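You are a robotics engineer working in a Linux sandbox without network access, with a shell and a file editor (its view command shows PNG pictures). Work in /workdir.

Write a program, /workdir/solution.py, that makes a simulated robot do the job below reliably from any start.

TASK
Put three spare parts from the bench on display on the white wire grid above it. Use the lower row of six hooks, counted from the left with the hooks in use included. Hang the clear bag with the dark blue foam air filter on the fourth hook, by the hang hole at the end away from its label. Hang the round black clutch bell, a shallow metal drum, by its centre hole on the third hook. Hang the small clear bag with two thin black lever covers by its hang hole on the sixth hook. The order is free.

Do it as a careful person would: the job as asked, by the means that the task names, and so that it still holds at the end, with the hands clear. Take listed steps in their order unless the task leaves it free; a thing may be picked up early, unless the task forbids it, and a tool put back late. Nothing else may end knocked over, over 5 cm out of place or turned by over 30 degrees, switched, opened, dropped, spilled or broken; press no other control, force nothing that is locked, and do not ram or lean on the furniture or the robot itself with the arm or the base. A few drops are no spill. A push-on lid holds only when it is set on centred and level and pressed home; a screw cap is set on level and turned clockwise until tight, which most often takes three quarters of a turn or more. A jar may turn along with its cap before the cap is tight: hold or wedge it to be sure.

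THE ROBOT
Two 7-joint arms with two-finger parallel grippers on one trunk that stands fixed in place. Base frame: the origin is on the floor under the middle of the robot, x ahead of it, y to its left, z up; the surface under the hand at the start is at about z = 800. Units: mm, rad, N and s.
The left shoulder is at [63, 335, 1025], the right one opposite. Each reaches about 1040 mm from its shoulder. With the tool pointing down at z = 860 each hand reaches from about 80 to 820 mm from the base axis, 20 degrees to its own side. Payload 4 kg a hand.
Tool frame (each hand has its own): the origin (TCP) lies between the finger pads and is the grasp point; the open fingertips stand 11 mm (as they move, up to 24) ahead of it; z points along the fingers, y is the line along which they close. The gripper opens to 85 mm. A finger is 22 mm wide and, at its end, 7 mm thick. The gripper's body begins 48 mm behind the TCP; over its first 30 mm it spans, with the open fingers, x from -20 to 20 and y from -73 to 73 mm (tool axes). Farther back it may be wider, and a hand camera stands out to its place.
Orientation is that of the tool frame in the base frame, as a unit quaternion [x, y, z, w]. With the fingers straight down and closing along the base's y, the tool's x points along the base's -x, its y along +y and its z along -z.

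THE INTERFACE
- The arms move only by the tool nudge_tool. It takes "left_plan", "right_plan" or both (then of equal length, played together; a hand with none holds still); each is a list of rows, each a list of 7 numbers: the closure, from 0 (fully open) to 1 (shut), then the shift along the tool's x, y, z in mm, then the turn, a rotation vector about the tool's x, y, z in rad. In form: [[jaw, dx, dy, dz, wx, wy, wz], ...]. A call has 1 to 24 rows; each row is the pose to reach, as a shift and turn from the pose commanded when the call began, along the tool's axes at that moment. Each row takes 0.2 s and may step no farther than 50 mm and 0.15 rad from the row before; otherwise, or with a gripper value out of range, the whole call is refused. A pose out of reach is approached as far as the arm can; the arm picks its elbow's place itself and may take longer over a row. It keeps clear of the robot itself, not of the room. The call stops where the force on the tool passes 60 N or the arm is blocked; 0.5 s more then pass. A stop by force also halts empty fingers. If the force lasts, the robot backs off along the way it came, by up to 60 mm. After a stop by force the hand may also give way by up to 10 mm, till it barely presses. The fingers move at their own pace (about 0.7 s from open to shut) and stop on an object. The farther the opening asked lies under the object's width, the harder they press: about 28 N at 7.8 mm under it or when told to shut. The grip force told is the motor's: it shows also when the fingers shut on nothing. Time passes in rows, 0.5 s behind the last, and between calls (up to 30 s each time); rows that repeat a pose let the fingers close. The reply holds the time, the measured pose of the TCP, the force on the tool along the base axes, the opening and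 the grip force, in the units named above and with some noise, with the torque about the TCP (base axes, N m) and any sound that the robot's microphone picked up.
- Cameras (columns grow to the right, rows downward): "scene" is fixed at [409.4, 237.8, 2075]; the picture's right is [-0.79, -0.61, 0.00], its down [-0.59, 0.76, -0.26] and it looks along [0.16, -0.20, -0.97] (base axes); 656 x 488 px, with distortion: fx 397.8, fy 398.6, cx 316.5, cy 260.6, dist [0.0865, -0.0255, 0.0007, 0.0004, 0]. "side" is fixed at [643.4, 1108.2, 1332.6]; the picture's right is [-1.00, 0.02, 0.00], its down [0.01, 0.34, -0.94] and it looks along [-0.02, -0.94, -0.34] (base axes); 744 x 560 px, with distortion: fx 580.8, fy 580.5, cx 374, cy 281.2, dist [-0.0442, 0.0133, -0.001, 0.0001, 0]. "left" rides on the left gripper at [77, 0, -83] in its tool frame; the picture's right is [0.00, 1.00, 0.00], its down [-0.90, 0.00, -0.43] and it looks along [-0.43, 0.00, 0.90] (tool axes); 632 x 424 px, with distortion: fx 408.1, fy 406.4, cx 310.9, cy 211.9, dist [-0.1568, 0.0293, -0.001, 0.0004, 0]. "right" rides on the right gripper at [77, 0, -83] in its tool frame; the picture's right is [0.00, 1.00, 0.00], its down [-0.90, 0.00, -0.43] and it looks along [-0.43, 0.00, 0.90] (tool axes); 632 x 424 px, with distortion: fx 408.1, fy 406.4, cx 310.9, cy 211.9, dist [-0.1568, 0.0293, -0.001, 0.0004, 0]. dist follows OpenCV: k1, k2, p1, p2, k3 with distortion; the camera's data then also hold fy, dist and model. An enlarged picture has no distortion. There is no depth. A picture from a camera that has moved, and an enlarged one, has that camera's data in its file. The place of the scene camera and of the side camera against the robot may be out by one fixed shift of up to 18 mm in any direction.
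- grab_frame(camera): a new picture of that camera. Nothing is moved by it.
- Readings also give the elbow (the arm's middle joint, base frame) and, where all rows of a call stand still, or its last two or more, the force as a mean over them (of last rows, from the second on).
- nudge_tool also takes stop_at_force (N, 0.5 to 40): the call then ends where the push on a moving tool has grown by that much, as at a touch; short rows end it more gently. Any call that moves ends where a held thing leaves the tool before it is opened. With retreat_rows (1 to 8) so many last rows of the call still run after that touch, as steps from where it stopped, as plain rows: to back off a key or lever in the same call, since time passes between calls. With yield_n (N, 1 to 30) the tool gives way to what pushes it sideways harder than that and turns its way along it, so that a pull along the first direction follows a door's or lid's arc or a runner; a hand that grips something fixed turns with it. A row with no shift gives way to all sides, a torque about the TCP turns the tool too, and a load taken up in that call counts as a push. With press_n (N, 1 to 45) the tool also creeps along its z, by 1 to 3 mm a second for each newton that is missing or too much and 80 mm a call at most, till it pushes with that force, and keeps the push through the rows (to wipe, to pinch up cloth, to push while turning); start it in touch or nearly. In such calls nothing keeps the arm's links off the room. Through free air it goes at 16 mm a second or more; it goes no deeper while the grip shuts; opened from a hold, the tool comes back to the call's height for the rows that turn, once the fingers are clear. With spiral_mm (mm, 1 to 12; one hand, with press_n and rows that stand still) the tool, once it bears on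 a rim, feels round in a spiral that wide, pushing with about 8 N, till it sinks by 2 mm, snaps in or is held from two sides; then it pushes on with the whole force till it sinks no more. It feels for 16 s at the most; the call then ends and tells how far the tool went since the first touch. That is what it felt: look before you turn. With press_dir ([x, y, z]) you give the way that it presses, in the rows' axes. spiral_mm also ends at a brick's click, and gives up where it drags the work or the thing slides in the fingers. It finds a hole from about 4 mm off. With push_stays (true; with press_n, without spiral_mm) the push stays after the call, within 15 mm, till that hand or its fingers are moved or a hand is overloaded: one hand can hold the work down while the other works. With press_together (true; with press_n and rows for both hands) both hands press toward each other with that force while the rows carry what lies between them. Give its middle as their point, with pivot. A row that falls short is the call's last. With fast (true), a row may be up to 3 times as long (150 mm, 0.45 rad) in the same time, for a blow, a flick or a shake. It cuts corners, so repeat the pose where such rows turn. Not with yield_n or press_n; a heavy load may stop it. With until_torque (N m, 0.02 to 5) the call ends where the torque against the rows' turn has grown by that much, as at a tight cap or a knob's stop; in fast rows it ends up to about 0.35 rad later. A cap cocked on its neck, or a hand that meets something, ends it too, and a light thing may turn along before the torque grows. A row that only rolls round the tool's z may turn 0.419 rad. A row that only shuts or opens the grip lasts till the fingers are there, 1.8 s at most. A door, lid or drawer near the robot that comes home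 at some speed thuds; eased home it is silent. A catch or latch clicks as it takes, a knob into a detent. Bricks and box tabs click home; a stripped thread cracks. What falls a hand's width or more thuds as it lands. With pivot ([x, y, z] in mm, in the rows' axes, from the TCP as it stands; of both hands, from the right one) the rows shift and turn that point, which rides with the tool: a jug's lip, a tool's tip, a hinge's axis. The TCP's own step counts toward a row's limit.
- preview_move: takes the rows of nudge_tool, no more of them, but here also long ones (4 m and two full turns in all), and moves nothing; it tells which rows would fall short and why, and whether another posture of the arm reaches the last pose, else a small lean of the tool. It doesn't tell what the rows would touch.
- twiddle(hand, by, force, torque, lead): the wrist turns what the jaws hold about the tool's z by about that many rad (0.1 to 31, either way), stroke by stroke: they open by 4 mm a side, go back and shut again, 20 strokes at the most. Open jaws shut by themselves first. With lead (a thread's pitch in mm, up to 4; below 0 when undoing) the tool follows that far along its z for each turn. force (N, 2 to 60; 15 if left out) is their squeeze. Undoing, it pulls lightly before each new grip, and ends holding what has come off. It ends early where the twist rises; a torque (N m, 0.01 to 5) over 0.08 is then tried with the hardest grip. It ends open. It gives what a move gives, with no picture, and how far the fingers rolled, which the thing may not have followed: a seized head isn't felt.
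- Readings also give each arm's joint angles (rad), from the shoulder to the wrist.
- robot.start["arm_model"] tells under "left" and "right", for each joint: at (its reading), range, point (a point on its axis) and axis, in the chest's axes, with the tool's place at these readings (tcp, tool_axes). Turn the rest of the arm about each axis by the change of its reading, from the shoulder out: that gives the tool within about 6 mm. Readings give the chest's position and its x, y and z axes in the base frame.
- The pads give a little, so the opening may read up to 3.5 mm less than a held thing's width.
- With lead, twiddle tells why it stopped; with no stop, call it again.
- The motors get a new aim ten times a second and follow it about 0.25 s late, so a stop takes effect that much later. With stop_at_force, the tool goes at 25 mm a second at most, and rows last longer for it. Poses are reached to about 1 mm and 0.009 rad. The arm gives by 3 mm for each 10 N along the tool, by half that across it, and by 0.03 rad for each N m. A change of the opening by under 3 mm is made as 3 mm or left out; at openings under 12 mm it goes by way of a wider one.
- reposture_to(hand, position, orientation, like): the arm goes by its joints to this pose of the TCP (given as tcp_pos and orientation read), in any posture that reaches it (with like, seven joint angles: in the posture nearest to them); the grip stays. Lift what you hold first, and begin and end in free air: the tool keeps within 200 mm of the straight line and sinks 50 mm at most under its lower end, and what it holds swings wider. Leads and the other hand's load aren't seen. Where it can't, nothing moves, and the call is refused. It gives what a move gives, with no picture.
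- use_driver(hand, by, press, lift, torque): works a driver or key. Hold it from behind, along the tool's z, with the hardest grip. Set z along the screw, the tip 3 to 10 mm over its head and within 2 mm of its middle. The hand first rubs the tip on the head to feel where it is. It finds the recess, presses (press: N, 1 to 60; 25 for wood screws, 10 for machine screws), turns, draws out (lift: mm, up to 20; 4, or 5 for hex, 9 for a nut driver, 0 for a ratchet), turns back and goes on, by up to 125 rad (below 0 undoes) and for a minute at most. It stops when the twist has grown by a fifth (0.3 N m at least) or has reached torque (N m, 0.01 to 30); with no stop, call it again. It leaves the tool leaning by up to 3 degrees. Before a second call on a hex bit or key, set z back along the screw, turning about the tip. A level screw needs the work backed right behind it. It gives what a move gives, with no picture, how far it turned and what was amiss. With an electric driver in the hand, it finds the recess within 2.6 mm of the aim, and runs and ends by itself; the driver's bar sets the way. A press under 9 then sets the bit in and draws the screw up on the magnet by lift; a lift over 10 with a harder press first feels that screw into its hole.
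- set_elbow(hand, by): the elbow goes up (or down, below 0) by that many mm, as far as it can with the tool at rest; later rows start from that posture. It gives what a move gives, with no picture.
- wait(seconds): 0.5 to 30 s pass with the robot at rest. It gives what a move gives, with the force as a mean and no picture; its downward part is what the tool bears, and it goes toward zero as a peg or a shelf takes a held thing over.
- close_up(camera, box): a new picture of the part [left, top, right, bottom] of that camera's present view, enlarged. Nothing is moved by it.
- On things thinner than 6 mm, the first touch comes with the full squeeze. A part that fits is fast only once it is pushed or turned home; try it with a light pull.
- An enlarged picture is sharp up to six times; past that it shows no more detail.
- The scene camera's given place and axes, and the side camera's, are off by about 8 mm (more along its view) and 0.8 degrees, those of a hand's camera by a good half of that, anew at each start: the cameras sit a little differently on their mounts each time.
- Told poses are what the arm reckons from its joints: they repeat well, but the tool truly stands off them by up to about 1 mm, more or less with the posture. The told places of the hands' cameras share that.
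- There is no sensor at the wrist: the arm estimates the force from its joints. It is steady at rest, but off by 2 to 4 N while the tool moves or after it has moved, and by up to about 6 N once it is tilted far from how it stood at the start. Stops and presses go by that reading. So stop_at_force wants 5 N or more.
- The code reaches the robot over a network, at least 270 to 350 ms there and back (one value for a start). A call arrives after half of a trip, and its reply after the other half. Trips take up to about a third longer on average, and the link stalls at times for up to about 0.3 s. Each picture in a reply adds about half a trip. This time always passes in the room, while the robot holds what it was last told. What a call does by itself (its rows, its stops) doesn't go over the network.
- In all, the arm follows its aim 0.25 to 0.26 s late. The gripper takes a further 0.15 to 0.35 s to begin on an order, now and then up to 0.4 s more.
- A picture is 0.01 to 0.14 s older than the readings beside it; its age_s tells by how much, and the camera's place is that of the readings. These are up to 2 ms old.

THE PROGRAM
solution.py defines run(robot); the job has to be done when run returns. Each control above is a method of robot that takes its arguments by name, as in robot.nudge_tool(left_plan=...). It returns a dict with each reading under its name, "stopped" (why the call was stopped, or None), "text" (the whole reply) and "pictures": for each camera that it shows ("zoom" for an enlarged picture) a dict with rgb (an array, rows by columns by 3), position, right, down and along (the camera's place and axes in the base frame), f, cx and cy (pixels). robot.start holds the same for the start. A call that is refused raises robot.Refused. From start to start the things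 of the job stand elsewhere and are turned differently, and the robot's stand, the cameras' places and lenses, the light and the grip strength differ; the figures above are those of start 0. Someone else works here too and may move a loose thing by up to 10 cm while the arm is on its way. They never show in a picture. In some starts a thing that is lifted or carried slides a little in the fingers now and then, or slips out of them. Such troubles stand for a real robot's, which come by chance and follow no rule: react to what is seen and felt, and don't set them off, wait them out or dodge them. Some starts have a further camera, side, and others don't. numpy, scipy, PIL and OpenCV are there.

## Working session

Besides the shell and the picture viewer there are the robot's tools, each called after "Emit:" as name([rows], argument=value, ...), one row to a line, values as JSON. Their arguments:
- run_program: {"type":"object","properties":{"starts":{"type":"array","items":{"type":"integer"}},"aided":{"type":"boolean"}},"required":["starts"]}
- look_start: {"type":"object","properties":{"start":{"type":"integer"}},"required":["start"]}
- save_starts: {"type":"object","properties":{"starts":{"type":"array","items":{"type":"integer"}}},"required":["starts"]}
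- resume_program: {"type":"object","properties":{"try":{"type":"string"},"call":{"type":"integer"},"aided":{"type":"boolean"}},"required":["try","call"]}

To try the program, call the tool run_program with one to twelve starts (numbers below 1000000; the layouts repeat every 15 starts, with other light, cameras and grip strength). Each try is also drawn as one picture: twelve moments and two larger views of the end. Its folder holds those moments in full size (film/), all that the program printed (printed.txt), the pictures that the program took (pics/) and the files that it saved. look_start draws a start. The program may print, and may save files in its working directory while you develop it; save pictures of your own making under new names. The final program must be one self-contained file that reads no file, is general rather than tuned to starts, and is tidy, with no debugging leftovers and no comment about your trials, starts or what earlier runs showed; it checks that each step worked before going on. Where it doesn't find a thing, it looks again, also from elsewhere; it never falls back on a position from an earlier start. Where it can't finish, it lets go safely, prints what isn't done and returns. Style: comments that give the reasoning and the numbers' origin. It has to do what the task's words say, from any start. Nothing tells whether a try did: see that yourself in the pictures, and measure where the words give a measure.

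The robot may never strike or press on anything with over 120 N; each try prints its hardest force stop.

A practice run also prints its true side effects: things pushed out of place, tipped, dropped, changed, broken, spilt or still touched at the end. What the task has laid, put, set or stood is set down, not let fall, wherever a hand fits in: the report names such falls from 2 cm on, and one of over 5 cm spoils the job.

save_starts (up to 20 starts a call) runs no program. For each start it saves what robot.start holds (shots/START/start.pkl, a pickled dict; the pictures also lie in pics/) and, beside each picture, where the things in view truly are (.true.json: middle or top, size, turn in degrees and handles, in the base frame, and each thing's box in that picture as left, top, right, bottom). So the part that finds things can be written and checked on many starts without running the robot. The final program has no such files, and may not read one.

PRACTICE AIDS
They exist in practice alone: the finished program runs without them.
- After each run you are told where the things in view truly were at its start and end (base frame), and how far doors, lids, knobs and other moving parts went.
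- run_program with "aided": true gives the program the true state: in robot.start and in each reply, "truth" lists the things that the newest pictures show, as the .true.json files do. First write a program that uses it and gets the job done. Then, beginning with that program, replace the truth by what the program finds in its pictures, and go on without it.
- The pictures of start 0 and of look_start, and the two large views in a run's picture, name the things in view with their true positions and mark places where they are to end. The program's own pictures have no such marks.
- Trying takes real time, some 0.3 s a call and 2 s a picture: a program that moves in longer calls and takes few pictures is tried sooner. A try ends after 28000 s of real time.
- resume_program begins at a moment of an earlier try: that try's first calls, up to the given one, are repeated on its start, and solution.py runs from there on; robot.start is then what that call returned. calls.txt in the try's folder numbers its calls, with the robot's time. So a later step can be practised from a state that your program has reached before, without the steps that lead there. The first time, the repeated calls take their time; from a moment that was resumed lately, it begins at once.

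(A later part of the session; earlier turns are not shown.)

```bash
cd /workdir && ls && ls src dev runs && wc -l src/*.py dev/*.py && cat runs/007_start0/log.txt | cut -c1-220
```

```text
dev
pics
runs
shots
solution.py
src
start0
dev:
ba.py
cal006.pkl
dbg.py
exp1.py
fing.py
lib0.py
lib1.py
shape.py
use.py
vis.py

runs:
002_start1
003_start0
004_start0
005_start0
006_start0
006_start3
006_start6
006_start8
007_start0
007_start6

src:
10_head.py
20_view.py
30_shapes.py
50_arm.py
   73 src/10_head.py
  151 src/20_view.py
  118 src/30_shapes.py
  101 src/50_arm.py
   58 dev/ba.py
   23 dev/dbg.py
   32 dev/exp1.py
   72 dev/fing.py
   48 dev/lib0.py
   54 dev/lib1.py
   39 dev/shape.py
   35 dev/use.py
   39 dev/vis.py
  843 total
  repo right t 7.8 [ 380. -480. 1100.] err [-0.2 -0.4  0.4] None like [-0.43  0.5   0.    1.5   0.    1.1   0.43] q [-0.68  0.11 -0.26  1.57  0.02  1.46  0.41] elbow [90.1, -361.9, 1442.9]
  repo left t 21.1 [ 715.73   75.   1169.16] err [ 0.17  0.   -0.26] None like [ 0.01  0.7  -1.    1.7   1.9   0.9  -1.4 ] q [-0.01  0.59 -1.    1.53  1.72  0.99 -1.61] elbow [288.0, 341.9, 1377.9]
  play left t 22.9 5 [ 855.05  130.   1113.02] err [-0.05  0.1   0.08] [-0.06  0.09  0.1 ] None F [2.1, -3.0, 0.4] w 85.0 q [-0.06  0.84 -0.91  1.26  1.83  0.79 -1.46]
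  play left t 25.4 4 [ 855.05   20.   1113.02] err [0.45 0.6  0.48] [ 0.22 -0.16 -0.13] None F [2.2, -0.5, -0.8] w 85.0 q [ 0.2   0.93 -0.88  1.01  1.78  0.94 -1.39]
  play left t 27.7 2 [ 857.47   75.   1106.37] err [-0.97 -0.7  -0.77] [-0.04 -0.07 -0.16] None F [1.2, -2.9, -0.3] w 85.0 q [ 0.07  0.89 -0.9   1.16  1.82  0.87 -1.45]
  play left t 29.9 2 [ 862.9    75.   1153.49] err [ 0.   -0.5  -0.09] [-0.19 -0.32 -0.12] None F [2.7, 0.0, -0.9] w 85.0 q [ 0.08  0.87 -0.93  1.03  1.7   0.89 -1.27]
  play left t 32.0 2 [ 862.     75.   1104.26] err [0.9  1.4  0.54] [0.19 0.41 0.12] None F [2.3, -0.3, 0.3] w 85.0 q [ 0.07  0.9  -0.89  1.14  1.83  0.86 -1.45]
  play left t 33.0 1 [ 862.     75.   1104.26] err [-0.2  -1.2   0.64] [0.04 0.35 0.16] None F [2.2, 0.2, -0.9] w 85.0 q [ 0.07  0.9  -0.89  1.14  1.83  0.86 -1.45]
  play left t 34.0 1 [ 862.     75.   1104.26] err [ 0.3   0.8  -0.36] [-0.04 -0.07 -0.16] None F [2.3, -0.6, -0.4] w 85.0 q [ 0.07  0.9  -0.89  1.14  1.82  0.86 -1.44]
  play left t 35.0 1 [ 862.     75.   1104.26] err [-0.2  -1.1  -0.06] [-0.1  -0.07 -0.06] None F [2.3, -0.2, -0.8] w 85.0 q [ 0.07  0.9  -0.89  1.14  1.82  0.86 -1.44]
  play left t 36.0 1 [ 862.     75.   1104.26] err [-0.1   0.6  -0.26] [ 0.07 -0.42  0.32] None F [2.2, -0.9, -1.4] w 85.0 q [ 0.07  0.9  -0.89  1.13  1.81  0.86 -1.42]
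  play left t 37.0 1 [ 863.82   75.   1103.41] err [-0.02  1.    0.09] [-0.04 -0.07 -0.16] None F [2.2, -1.0, -1.4] w 85.0 q [ 0.07  0.9  -0.89  1.13  1.82  0.85 -1.44]
  play left t 38.1 1 [ 865.63   75.   1102.57] err [ 0.17 -0.5  -0.97] [0.13 0.35 0.22] None F [1.7, -0.6, -0.8] w 85.0 q [ 0.07  0.91 -0.88  1.13  1.83  0.85 -1.44]
  play left t 39.1 1 [ 867.44   75.   1101.72] err [-0.14 -0.6   0.28] [-0.1  -0.16 -0.06] None F [1.7, -0.6, -1.1] w 85.0 q [ 0.07  0.91 -0.89  1.12  1.81  0.85 -1.43]
  play left t 40.1 1 [ 869.25   75.   1100.88] err [0.45 1.2  0.62] [-0.04 -0.07 -0.16] None F [1.7, -1.0, -1.7] w 85.0 q [ 0.07  0.92 -0.89  1.11  1.81  0.85 -1.42]
  play left t 42.0 5 [ 715.73   75.   1169.16] err [-0.93 -0.6  -0.36] [-0.04 -0.   -0.16] None F [2.2, -0.9, -1.1] w 85.0 q [-0.01  0.58 -0.99  1.53  1.71  0.98 -1.61]
  repo left t 48.0 [ 586.  310. 1050.] err [ 0.2 -0.2  0.4] None like [ 0.05  0.5   0.    1.5   0.    1.1  -0.05] q [ 0.03  0.53 -0.01  1.13  0.01  1.48 -0.04] elbow [272.9, 329.0, 1388.0]
  play left t 49.8 5 [586. 310. 880.] err [-0.4 -0.1 -0.8] [ 0.11 -0.23  0.34] None F [0.0, 0.1, 0.2] w 85.0 q [ 0.03  0.67 -0.01  1.46  0.01  1.02 -0.04]
  play left t 51.0 2 [585.6 309.9 879.2] err [-0.2  0.1  0.2] [ 0.    0.11 -0.  ] None F [0.1, -0.1, -0.3] w 85.0 q [ 0.03  0.67 -0.01  1.46  0.01  1.01 -0.04]
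  play left t 52.6 1 [586. 310. 845.] err [-0.1 -0.2  0.1] [-0.34  0.23 -0.11] None F [-0.1, 0.2, 0.9] w 85.0 q [ 0.03  0.71 -0.01  1.51  0.    0.92 -0.04]
  play left t 53.6 1 [586. 310. 845.] err [-0.1 -0.2  0.1] [ 0.11 -0.11 -0.11] None F [0.3, 0.0, 1.1] w 85.0 q [ 0.03  0.71 -0.01  1.5   0.01  0.93 -0.04]
  play left t 55.6 4 [586. 310. 815.] err [ 0.5  0.2 -0.2] [ 0.11 -0.23 -0.11] None F [-0.3, 0.6, 2.6] w 85.0 q [ 0.03  0.76 -0.01  1.52  0.01  0.86 -0.04]
  play left t 57.9 2 [586.5 310.2 814.8] err [2.2 1.2 5.5] [0.23 0.46 0.23] None F [0.3, 2.3, 7.1] w 61.2 q [ 0.03  0.75 -0.01  1.52  0.01  0.87 -0.04]
  play left t 59.5 3 [586. 310. 860.] err [ -1.3  -0.9 -17.3] [-0.23 -0.    0.11] stopped in row 3 (left hand): the held thing left the tool; the comman F [0.7, 0.6, -0.9] w 60.1 q [ 0.03  0.71 -0.01  1.51  0.01  0.92 -0
  play left t 62.2 6 [ 586.  310. 1050.] err [-0.5 -0.2  0.4] [-0.23  0.    0.11] None F [-0.9, -0.7, 0.6] w 60.1 q [ 0.03  0.53 -0.01  1.13  0.    1.48 -0.04]
  repo left t 79.8 [ 715.73   75.   1169.16] err [ 0.07 -0.2   0.34] None like [ 0.01  0.7  -1.    1.7   1.9   0.9  -1.4 ] q [-0.01  0.58 -1.    1.52  1.71  0.98 -1.6 ] elbow [286.9, 341.0, 1379.0]
  play left t 82.9 5 [ 849.86   75.   1106.61] err [0.44 0.5  0.79] [ 0.13 -0.    0.22] None F [2.1, 0.0, -1.5] w 60.1 q [ 0.06  0.87 -0.89  1.18  1.83  0.87 -1.47]
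  play left t 85.6 5 [ 715.73   75.   1169.16] err [-0.53  0.7   0.04] [-0.1   0.09 -0.06] None F [1.7, -2.4, -0.9] w 60.1 q [-0.02  0.58 -1.    1.53  1.72  0.98 -1.61]
  repo left t 92.3 [ 586.  310. 1050.] err [-0.1  0.2 -0.2] None like [ 0.05  0.5   0.    1.5   0.    1.1  -0.05] q [ 0.04  0.53  0.    1.13  0.    1.48 -0.04] elbow [272.8, 327.3, 1386.9]
  play left t 95.1 7 [586.  310.  829.8] err [ 0.3 -1.6  0.6] [-0.11 -0.   -0.11] None F [-0.7, 0.5, 0.9] w 60.1 q [ 0.04  0.73 -0.    1.51  0.    0.89 -0.04]
  play left t 96.7 2 [586.  310.  814.8] err [ 0.  -0.6  5.9] [ 0.    0.   -0.11] stopped in row 2 (left hand): the force on the tool changed by as much F [-0.7, -0.6, 2.7] w 60.1 q [ 0.04  0.75 -0.    1.52  0.    0.87 -
  play left t 98.5 2 [586.  309.4 820.7] err [-0.2  0.2 -0.7] [ 0.  0. -0.] None F [-0.6, 0.0, 1.3] w 85.0 q [ 0.04  0.75 -0.    1.52  0.    0.87 -0.04]
  play left t 100.8 7 [ 586.  310. 1050.] err [-0.2  1.2  0.7] [-0.34 -0.    0.46] None F [-1.1, -0.1, 0.8] w 85.0 q [ 0.03  0.53 -0.    1.13 -0.    1.48 -0.02]
  play left t 102.0 2 [ 585.8  311.2 1050.7] err [ 0.  -0.1 -0.8] [-0.   -0.11 -0.  ] None F [-1.3, -0.3, 1.2] w 85.0 q [ 0.03  0.53 -0.    1.13 -0.    1.48 -0.02]
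  repo left t 107.4 [ 740.24  225.   1221.72] err [ 0.26  0.1  -0.22] None like [-0.33  0.7  -1.    1.7   1.9   0.9  -1.4 ] q [-0.49  0.48 -1.15  1.54  1.53  0.71 -1.3 ] elbow [224.0, 428.2, 1399.8]
  play left t 109.2 5 [ 855.05  280.   1113.02] err [-0.05  0.2  -0.32] [ 0.   -0.16 -0.  ] None F [2.5, -1.6, -1.1] w 85.0 q [-0.41  0.79 -0.97  1.4   1.83  0.58 -1.4 ]
  play left t 111.9 4 [ 855.05  170.   1113.02] err [-0.25 -0.1  -0.32] [ 0.16 -0.16 -0.04] None F [3.0, -1.1, -0.5] w 85.0 q [-0.17  0.83 -0.96  1.31  1.84  0.76 -1.45]
  play left t 114.0 2 [ 857.47  225.   1106.37] err [-0.47 -0.4   0.33] [-0.38  0.5   0.17] None F [3.0, -1.9, -1.2] w 85.0 q [-0.29  0.81 -0.95  1.38  1.89  0.66 -1.48]
  play left t 116.4 2 [ 862.9   225.   1153.49] err [0.9  0.5  0.71] [ 0.41 -0.16 -0.01] None F [1.6, -1.9, -1.3] w 85.0 q [-0.28  0.79 -0.99  1.25  1.69  0.7  -1.24]
  play left t 118.5 2 [ 862.    225.   1104.26] err [-0.    0.2  -0.66] [-0.06 -0.    0.1 ] None F [2.2, -0.6, -0.1] w 85.0 q [-0.28  0.82 -0.96  1.35  1.87  0.67 -1.45]
  play left t 119.5 1 [ 862.    225.   1104.26] err [-0.3  -0.4   0.14] [ 0.04 -0.07  0.16] None F [2.3, -0.7, -0.5] w 85.0 q [-0.28  0.82 -0.96  1.35  1.87  0.67 -1.44]
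  play left t 120.5 1 [ 862.    225.   1104.26] err [-0.3  -0.2   0.34] [-0.29  0.25 -0.18] None F [2.2, -0.9, -0.4] w 85.0 q [-0.29  0.82 -0.96  1.36  1.88  0.66 -1.46]
  play left t 121.5 1 [ 862.    225.   1104.26] err [ 0.7   0.   -1.16] [ 0.41 -0.16 -0.01] None F [2.0, -0.5, -0.4] w 85.0 q [-0.28  0.82 -0.95  1.35  1.87  0.68 -1.45]
  play left t 122.5 1 [ 862.    225.   1104.26] err [-0.9   0.2   1.24] [-0.06 -0.07  0.1 ] None F [2.4, -0.3, -1.1] w 85.0 q [-0.28  0.82 -0.96  1.35  1.86  0.67 -1.44]
  play left t 123.5 1 [ 863.82  225.   1103.41] err [ 0.68 -0.3  -0.91] [-0.29  0.09 -0.18] None F [1.8, -0.9, -0.4] w 85.0 q [-0.28  0.83 -0.95  1.35  1.88  0.66 -1.46]
  play left t 124.5 1 [ 865.63  225.   1102.57] err [-0.53  0.4   0.23] [ 0.41 -0.16 -0.01] None F [1.7, -0.8, -0.2] w 85.0 q [-0.27  0.83 -0.95  1.34  1.86  0.67 -1.44]
  play left t 125.5 1 [ 867.44  225.   1101.72] err [0.66 0.1  0.38] [-0.06 -0.16  0.1 ] None F [1.5, -0.7, -1.0] w 85.0 q [-0.28  0.83 -0.95  1.33  1.86  0.66 -1.43]
  play left t 126.5 1 [ 869.25  225.   1100.88] err [ 0.15  0.2  -0.08] [-0.29  0.09 -0.18] None F [1.9, -0.7, -1.1] w 85.0 q [-0.28  0.84 -0.95  1.33  1.88  0.66 -1.45]
  play left t 128.7 6 [ 740.24  225.   1221.72] err [-0.74 -0.8  -0.72] [-0.06 -0.    0.1 ] None F [1.6, -0.9, -2.0] w 85.0 q [-0.48  0.47 -1.13  1.54  1.52  0.7  -1.3 ]
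  repo left t 134.7 [ 331.  458. 1050.] err [-0.5  0.1 -0.5] None like [-0.43  0.5   0.    1.5   0.    1.1   0.43] q [-0.98  0.01 -0.54  1.84  0.01  1.29  0.45] elbow [55.0, 334.0, 1445.9]
  play left t 136.6 5 [331. 458. 880.] err [ 0.6 -0.5  0.1] [ 0.   -0.23 -0.34] None F [-0.6, 0.6, 0.6] w 85.0 q [-0.8   0.28 -0.43  2.2   0.18  0.7   0.24]
  play left t 138.4 2 [331.6 457.5 880.1] err [0.4 0.  0.1] [ 0.11  0.11 -0.  ] None F [-0.7, 0.3, 0.3] w 42.1 q [-0.8   0.28 -0.43  2.2   0.18  0.7   0.24]
  play left t 140.1 2 [331. 458. 845.] err [-0.3 -0.3  0.1] [-0.23  0.23  0.23] None F [0.3, 0.3, 2.4] w 42.1 q [-0.76  0.36 -0.39  2.26  0.24  0.56  0.2 ]
  play left t 141.1 1 [331. 458. 845.] err [1.  0.3 0.6] [ 0.11 -0.   -0.34] None F [-0.3, -0.6, 1.5] w 42.1 q [-0.74  0.36 -0.38  2.25  0.25  0.56  0.17]
  play left t 142.1 1 [331. 458. 845.] err [-0.7  0.7 -0.6] [ 0.11 -0.    0.23] None F [-0.1, -0.6, 1.5] w 42.1 q [-0.75  0.36 -0.38  2.26  0.25  0.56  0.18]
  play left t 143.1 1 [331. 458. 845.] err [-0.3 -0.5  0.5] [ 0.11 -0.    0.23] None F [-0.2, -0.5, 1.1] w 42.1 q [-0.75  0.36 -0.38  2.25  0.25  0.56  0.18]
  play left t 144.1 1 [331. 458. 845.] err [-0.2 -0.4 -0.6] [ 0.11 -0.   -0.34] None F [-0.1, -0.2, 1.7] w 42.1 q [-0.74  0.36 -0.38  2.26  0.25  0.56  0.17]
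  play left t 146.2 3 [331. 458. 822.] err [0.1 0.3 3.3] [-0.34  0.23  0.23] stopped in row 3 (left hand): the force on the tool changed by as much F [0.8, -0.2, 1.7] w 42.1 q [-0.73  0.41 -0.35  2.28  0.28  0.49  0.15]
  play left t 147.2 1 [331.  458.  828.3] err [ 0.6  0.  -0.7] [0.11 0.   0.23] None F [0.9, -0.1, 0.2] w 42.1 q [-0.71  0.41 -0.34  2.27  0.28  0.5   0.15]
  play left t 149.3 2 [331.6 458.  827.6] err [0.  0.  0.1] [ 0.   -0.   -0.57] None F [0.8, -0.2, 0.4] w 21.4 q [-0.71  0.41 -0.34  2.27  0.28  0.5   0.14]
  play left t 151.2 3 [331. 458. 860.] err [0.  0.2 0. ] [ 0.   -0.23  0.23] None F [0.2, 0.6, -4.5] w 21.4 q [-0.76  0.32 -0.4   2.23  0.21  0.62  0.21]
  play left t 153.7 6 [ 331.  458. 1050.] err [-0.1  0.3  0.4] [ 0.   -0.23  0.11] None F [0.8, 0.7, -2.6] w 21.4 q [-0.85  0.01 -0.41  1.84  0.01  1.3   0.45]
  repo left t 172.6 [ 740.24  225.   1221.72] err [ 0.36  0.5  -0.42] None like [-0.33  0.7  -1.    1.7   1.9   0.9  -1.4 ] q [-0.48  0.48 -1.14  1.53  1.51  0.71 -1.29] elbow [223.1, 425.0, 1401.0]
  play left t 175.5 4 [ 867.12  225.   1162.56] err [ 0.38 -1.    1.14] [-0.    0.09  0.  ] None F [2.0, -1.7, -3.9] w 21.1 q [-0.28  0.79 -1.01  1.22  1.67  0.7  -1.21]
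  play left t 178.0 4 [ 740.24  225.   1221.72] err [-0.84  0.4  -0.02] [0.1  0.25 0.06] None F [2.3, -1.9, -3.6] w 21.1 q [-0.49  0.48 -1.15  1.54  1.53  0.71 -1.31]
  repo left t 186.0 [ 331.  458. 1050.] err [ 0.6  0.  -0.2] None like [-0.43  0.5   0.    1.5   0.    1.1   0.43] q [-1.02  0.01 -0.58  1.84  0.01  1.29  0.43] elbow [56.0, 334.9, 1445.8]
  play left t 188.7 6 [331.  458.  840.3] err [-0.3 -1.3  0.6] [-0.11  0.23  0.  ] stopped in row 6 (left hand): the held thing left the tool; the comman F [0.2, 0.4, 0.3] w 0.0 q [-0.83  0.39 -0.48  2.26  0.33  0.56  0.
  play left t 189.9 2 [331.  458.  825.3] err [-0.2 -1.2 15.5] [-0.11  0.23 -0.11] stopped in row 2 (left hand): the force on the tool changed by as much F [0.8, 1.0, 1.1] w 0.0 q [-0.83  0.39 -0.48  2.26  0.33  0.56  0.
  play left t 191.8 2 [330.8 456.8 840.8] err [-0.1  0.  -0.1] [0. 0. 0.] None F [0.5, 0.9, -0.3] w 42.1 q [-0.83  0.39 -0.48  2.26  0.33  0.56  0.09]
  play left t 193.8 6 [ 331.  458. 1050.] err [ 0.4 -0.6  0.1] [ 0.34 -0.    0.  ] None F [-0.1, 0.6, 0.0] w 42.1 q [-1.    0.01 -0.56  1.84  0.01  1.29  0.44]
  play left t 195.7 2 [ 331.4  457.4 1050.1] err [0.2 0.5 0. ] [-0.23 -0.23  0.  ] None F [0.3, 0.4, -0.2] w 84.6 q [-1.    0.01 -0.56  1.84  0.01  1.3   0.44]
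  repo left t 197.4 [ 380.  480. 1100.] err [ 0.2  0.1 -0.3] None like [-0.43  0.5   0.    1.5   0.    1.1   0.43] q [-0.74  0.11 -0.34  1.57  0.03  1.46  0.4 ] elbow [89.9, 365.0, 1443.0]
  repo right t 204.2 [ 715.73 -225.   1169.16] err [ 0.17 -0.1  -0.06] None like [-0.31  0.7  -1.    1.7   1.9   0.9  -1.4 ] q [-0.52  0.48 -1.16  1.73  1.75  0.7  -1.58] elbow [221.1, -433.1, 1400.0]
  play right t 206.0 5 [ 855.05 -170.   1113.02] err [ 0.05  0.2  -0.62] [-0.06 -0.07  0.1 ] None F [2.0, 0.3, -0.1] w 85.0 q [-0.18  0.84 -0.99  1.31  1.87  0.78 -1.45]
  play right t 208.7 4 [ 855.05 -280.   1113.02] err [-0.45 -0.3   1.08] [ 0.1  -0.    0.06] None F [2.2, 0.4, -0.5] w 85.0 q [-0.43  0.8  -1.02  1.4   1.86  0.61 -1.39]
  play right t 211.0 2 [ 857.47 -225.   1106.37] err [ 0.53 -0.3  -1.07] [ 0.1  -0.    0.06] None F [1.8, 0.2, -0.3] w 85.0 q [-0.3   0.83 -0.99  1.37  1.89  0.69 -1.45]
  play right t 213.3 2 [ 862.9  -225.   1153.49] err [-1.    0.9   0.31] [-0.17  0.09 -0.38] None F [1.2, 1.3, -1.5] w 85.0 q [-0.29  0.8  -1.04  1.26  1.73  0.72 -1.25]
  play right t 215.5 2 [ 862.   -225.   1104.26] err [ 1.   -0.1  -0.16] [-0. -0.  0.] None F [0.3, -0.6, -0.3] w 85.0 q [-0.29  0.83 -0.98  1.35  1.88  0.68 -1.44]
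  play right t 216.5 1 [ 862.   -225.   1104.26] err [-0.   -0.7   0.24] [ 0.   -0.07  0.  ] None F [0.6, 0.2, -0.8] w 85.0 q [-0.29  0.83 -0.98  1.35  1.88  0.68 -1.44]
  play right t 217.5 1 [ 862.   -225.   1104.26] err [-0.8   0.5   0.14] [ 0.   -0.07  0.  ] None F [0.8, 0.4, -1.0] w 85.0 q [-0.29  0.83 -0.98  1.35  1.88  0.68 -1.44]
  play right t 218.5 1 [ 862.   -225.   1104.26] err [0.7  0.2  0.34] [ 0.1  -0.07  0.06] None F [0.3, 0.0, -1.5] w 85.0 q [-0.29  0.83 -0.98  1.35  1.87  0.68 -1.44]
  play right t 219.5 1 [ 862.   -225.   1104.26] err [-0.1  -0.9  -0.66] [ 0.   -0.07  0.  ] None F [1.2, 0.5, -1.5] w 85.0 q [-0.29  0.83 -0.98  1.35  1.88  0.68 -1.44]
  play right t 220.6 1 [ 863.82 -225.   1103.41] err [-0.32  0.9  -0.01] [ 0.   -0.07  0.  ] None F [0.1, -0.5, -1.6] w 85.0 q [-0.29  0.83 -0.98  1.34  1.88  0.68 -1.44]
  play right t 221.6 1 [ 865.63 -225.   1102.57] err [-0.03 -0.4  -0.07] [-0.06  0.41  0.1 ] None F [0.3, 0.5, -0.5] w 85.0 q [-0.29  0.84 -0.97  1.35  1.9   0.68 -1.46]
  play right t 222.6 1 [ 867.44 -225.   1101.72] err [0.76 0.6  0.28] [-0.13 -0.   -0.22] None F [0.0, -1.4, -1.0] w 85.0 q [-0.28  0.84 -0.97  1.33  1.88  0.68 -1.43]
  play right t 223.6 1 [ 869.25 -225.   1100.88] err [-0.65 -0.6   0.62] [ 0.04 -0.32  0.16] None F [0.2, -1.2, -1.0] w 85.0 q [-0.28  0.84 -0.97  1.33  1.87  0.68 -1.42]
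  play right t 225.5 5 [ 715.73 -225.   1169.16] err [-0.03  0.5  -1.66] [-0.06  0.35  0.1 ] None F [1.5, 0.5, -0.7] w 85.0 q [-0.52  0.48 -1.15  1.74  1.77  0.7  -1.6 ]
  repo right t 231.4 [ 322.  -79. 1050.] err [ 0.1 -0.1 -0.2] None like [ 0.78  0.5   0.    1.5   0.    1.1  -1.15] q [ 0.46  0.16 -0.35  1.68  0.05  1.31 -1.19] elbow [121.0, -306.2, 1441.0]
  play right t 233.3 5 [322. -79. 880.] err [ 0.4 -0.2  0.4] [-0.18 -0.32 -0.13] None F [0.0, -0.2, 0.4] w 85.0 q [ 0.56  0.38 -0.26  2.02  0.13  0.77 -1.26]
  play right t 235.1 2 [322.4 -79.2 880.4] err [-0.7  0.   0.2] [0.02 0.11 0.  ] None F [0.0, -1.1, 0.0] w 60.1 q [ 0.56  0.38 -0.26  2.02  0.13  0.76 -1.26]
  play right t 236.7 2 [322. -79. 845.] err [ 0.6 -0.3 -0.9] [0.08 0.45 0.43] None F [1.4, -0.3, 0.7] w 60.1 q [ 0.59  0.45 -0.23  2.07  0.18  0.64 -1.31]
  play right t 237.7 1 [322. -79. 845.] err [0.2 0.6 0.4] [ 0.07 -0.25 -0.13] None F [0.8, -0.6, 0.4] w 60.1 q [ 0.58  0.45 -0.24  2.06  0.17  0.65 -1.29]
  play right t 238.8 1 [322. -79. 845.] err [0.2 0.4 0.3] [ 0.07 -0.25 -0.13] None F [0.8, -0.6, 0.3] w 60.1 q [ 0.58  0.45 -0.24  2.06  0.17  0.65 -1.29]
  play right t 239.8 1 [322. -79. 845.] err [ 0.1 -0.8 -0.7] [-0.3   0.29 -0.02] None F [0.1, 0.1, 0.7] w 60.1 q [ 0.59  0.45 -0.23  2.07  0.17  0.65 -1.3 ]
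  play right t 240.8 1 [322. -79. 845.] err [-0.1  0.7  0.3] [ 0.36  0.05 -0.13] None F [-0.5, -0.8, 0.2] w 60.1 q [ 0.58  0.44 -0.24  2.07  0.17  0.64 -1.29]
  play right t 242.7 4 [322. -79. 815.] err [ 0.2  1.  12.1] [-0.02 -0.11  0.2 ] stopped in row 4 (right hand): the force on the tool changed by as muc F [0.2, -0.4, 2.4] w 60.5 q [ 0.6   0.49 -0.22  2.08  0.18  0.59 -1.
  play right t 243.7 1 [322.  -79.  831.1] err [-0.8 -1.3 -0.1] [-0.02 -0.11  0.32] None F [2.4, -0.6, 0.3] w 60.5 q [ 0.59  0.47 -0.22  2.09  0.17  0.6  -1.31]
  play right t 246.5 2 [321.2 -80.3 831. ] err [0.1 0.4 0.2] [-0.07  0.25 -0.11] None F [2.0, -1.1, -0.3] w 40.2 q [ 0.6   0.47 -0.22  2.09  0.18  0.6  -1.31]
  play right t 248.2 2 [322. -79. 860.] err [ 0.3 -0.4 -0.4] [ 0.04  0.23 -0.27] None F [1.5, -1.2, -1.9] w 40.2 q [ 0.58  0.41 -0.24  2.05  0.15  0.69 -1.28]
  play right t 251.0 6 [ 322.  -79. 1050.] err [ 0.1 -0.1  0.9] [ 0.07 -0.25  0.2 ] stopped in row 6 (right hand): the held thing left the tool; the comma F [-1.1, -0.2, 0.4] w 28.1 q [ 0.53  0.15 -0.27  1.68  0.04  1.31
  repo right t 268.7 [ 715.73 -225.   1169.16] err [ 0.07 -0.1   0.14] None like [-0.31  0.7  -1.    1.7   1.9   0.9  -1.4 ] q [-0.52  0.48 -1.16  1.73  1.75  0.7  -1.57] elbow [220.9, -434.2, 1399.9]
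  play right t 270.8 4 [ 841.7  -225.   1110.41] err [ 0.3  -0.9  -0.41] [ 0.16 -0.07 -0.04] None F [1.3, 0.0, 0.8] w 0.0 q [-0.33  0.8  -1.01  1.42  1.89  0.7  -1.48]
  play right t 273.3 4 [ 715.73 -225.   1169.16] err [-0.73  0.9  -0.46] [-0.28 -0.    0.23] None F [2.7, 0.9, -0.2] w 0.0 q [-0.51  0.48 -1.15  1.73  1.75  0.71 -1.59]
  repo right t 279.2 [ 322.  -79. 1050.] err [-0.1  0.1  0.2] None like [ 0.78  0.5   0.    1.5   0.    1.1  -1.15] q [ 0.48  0.16 -0.33  1.68  0.06  1.31 -1.2 ] elbow [118.9, -306.0, 1441.1]
  play right t 281.7 6 [322.  -79.  842.1] err [-0.8  0.3 -0.3] [ 0.05 -0.36 -0.27] None F [0.3, -0.2, 1.2] w 0.0 q [ 0.56  0.46 -0.26  2.07  0.18  0.64 -1.31]
  play right t 283.0 2 [322.  -79.  827.1] err [-0.8  0.7 12.3] [ 0.05 -0.36 -0.27] stopped in row 2 (right hand): the force on the tool changed by as muc F [0.3, -1.3, 2.3] w 0.0 q [ 0.56  0.46 -0.26  2.07  0.19  0.63 -
  play right t 285.0 2 [321.2 -78.3 839.4] err [ 0.3  0.  -0.2] [-0.09  0.13  0.  ] None F [0.2, -0.7, 0.7] w 60.5 q [ 0.56  0.46 -0.26  2.07  0.19  0.63 -1.31]
  play right t 287.2 7 [ 322.  -79. 1050.] err [-1.4 -1.   0.3] [0.47 0.03 0.2 ] None F [1.4, 0.2, -0.3] w 60.5 q [ 0.5   0.15 -0.3   1.69  0.04  1.3  -1.18]
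  play right t 288.8 2 [ 320.6  -80.  1050.3] err [ 0.2  0.2 -0.4] [-0.11  0.02 -0.  ] None F [1.0, 0.1, -0.3] w 85.0 q [ 0.5   0.15 -0.3   1.69  0.04  1.3  -1.18]
```

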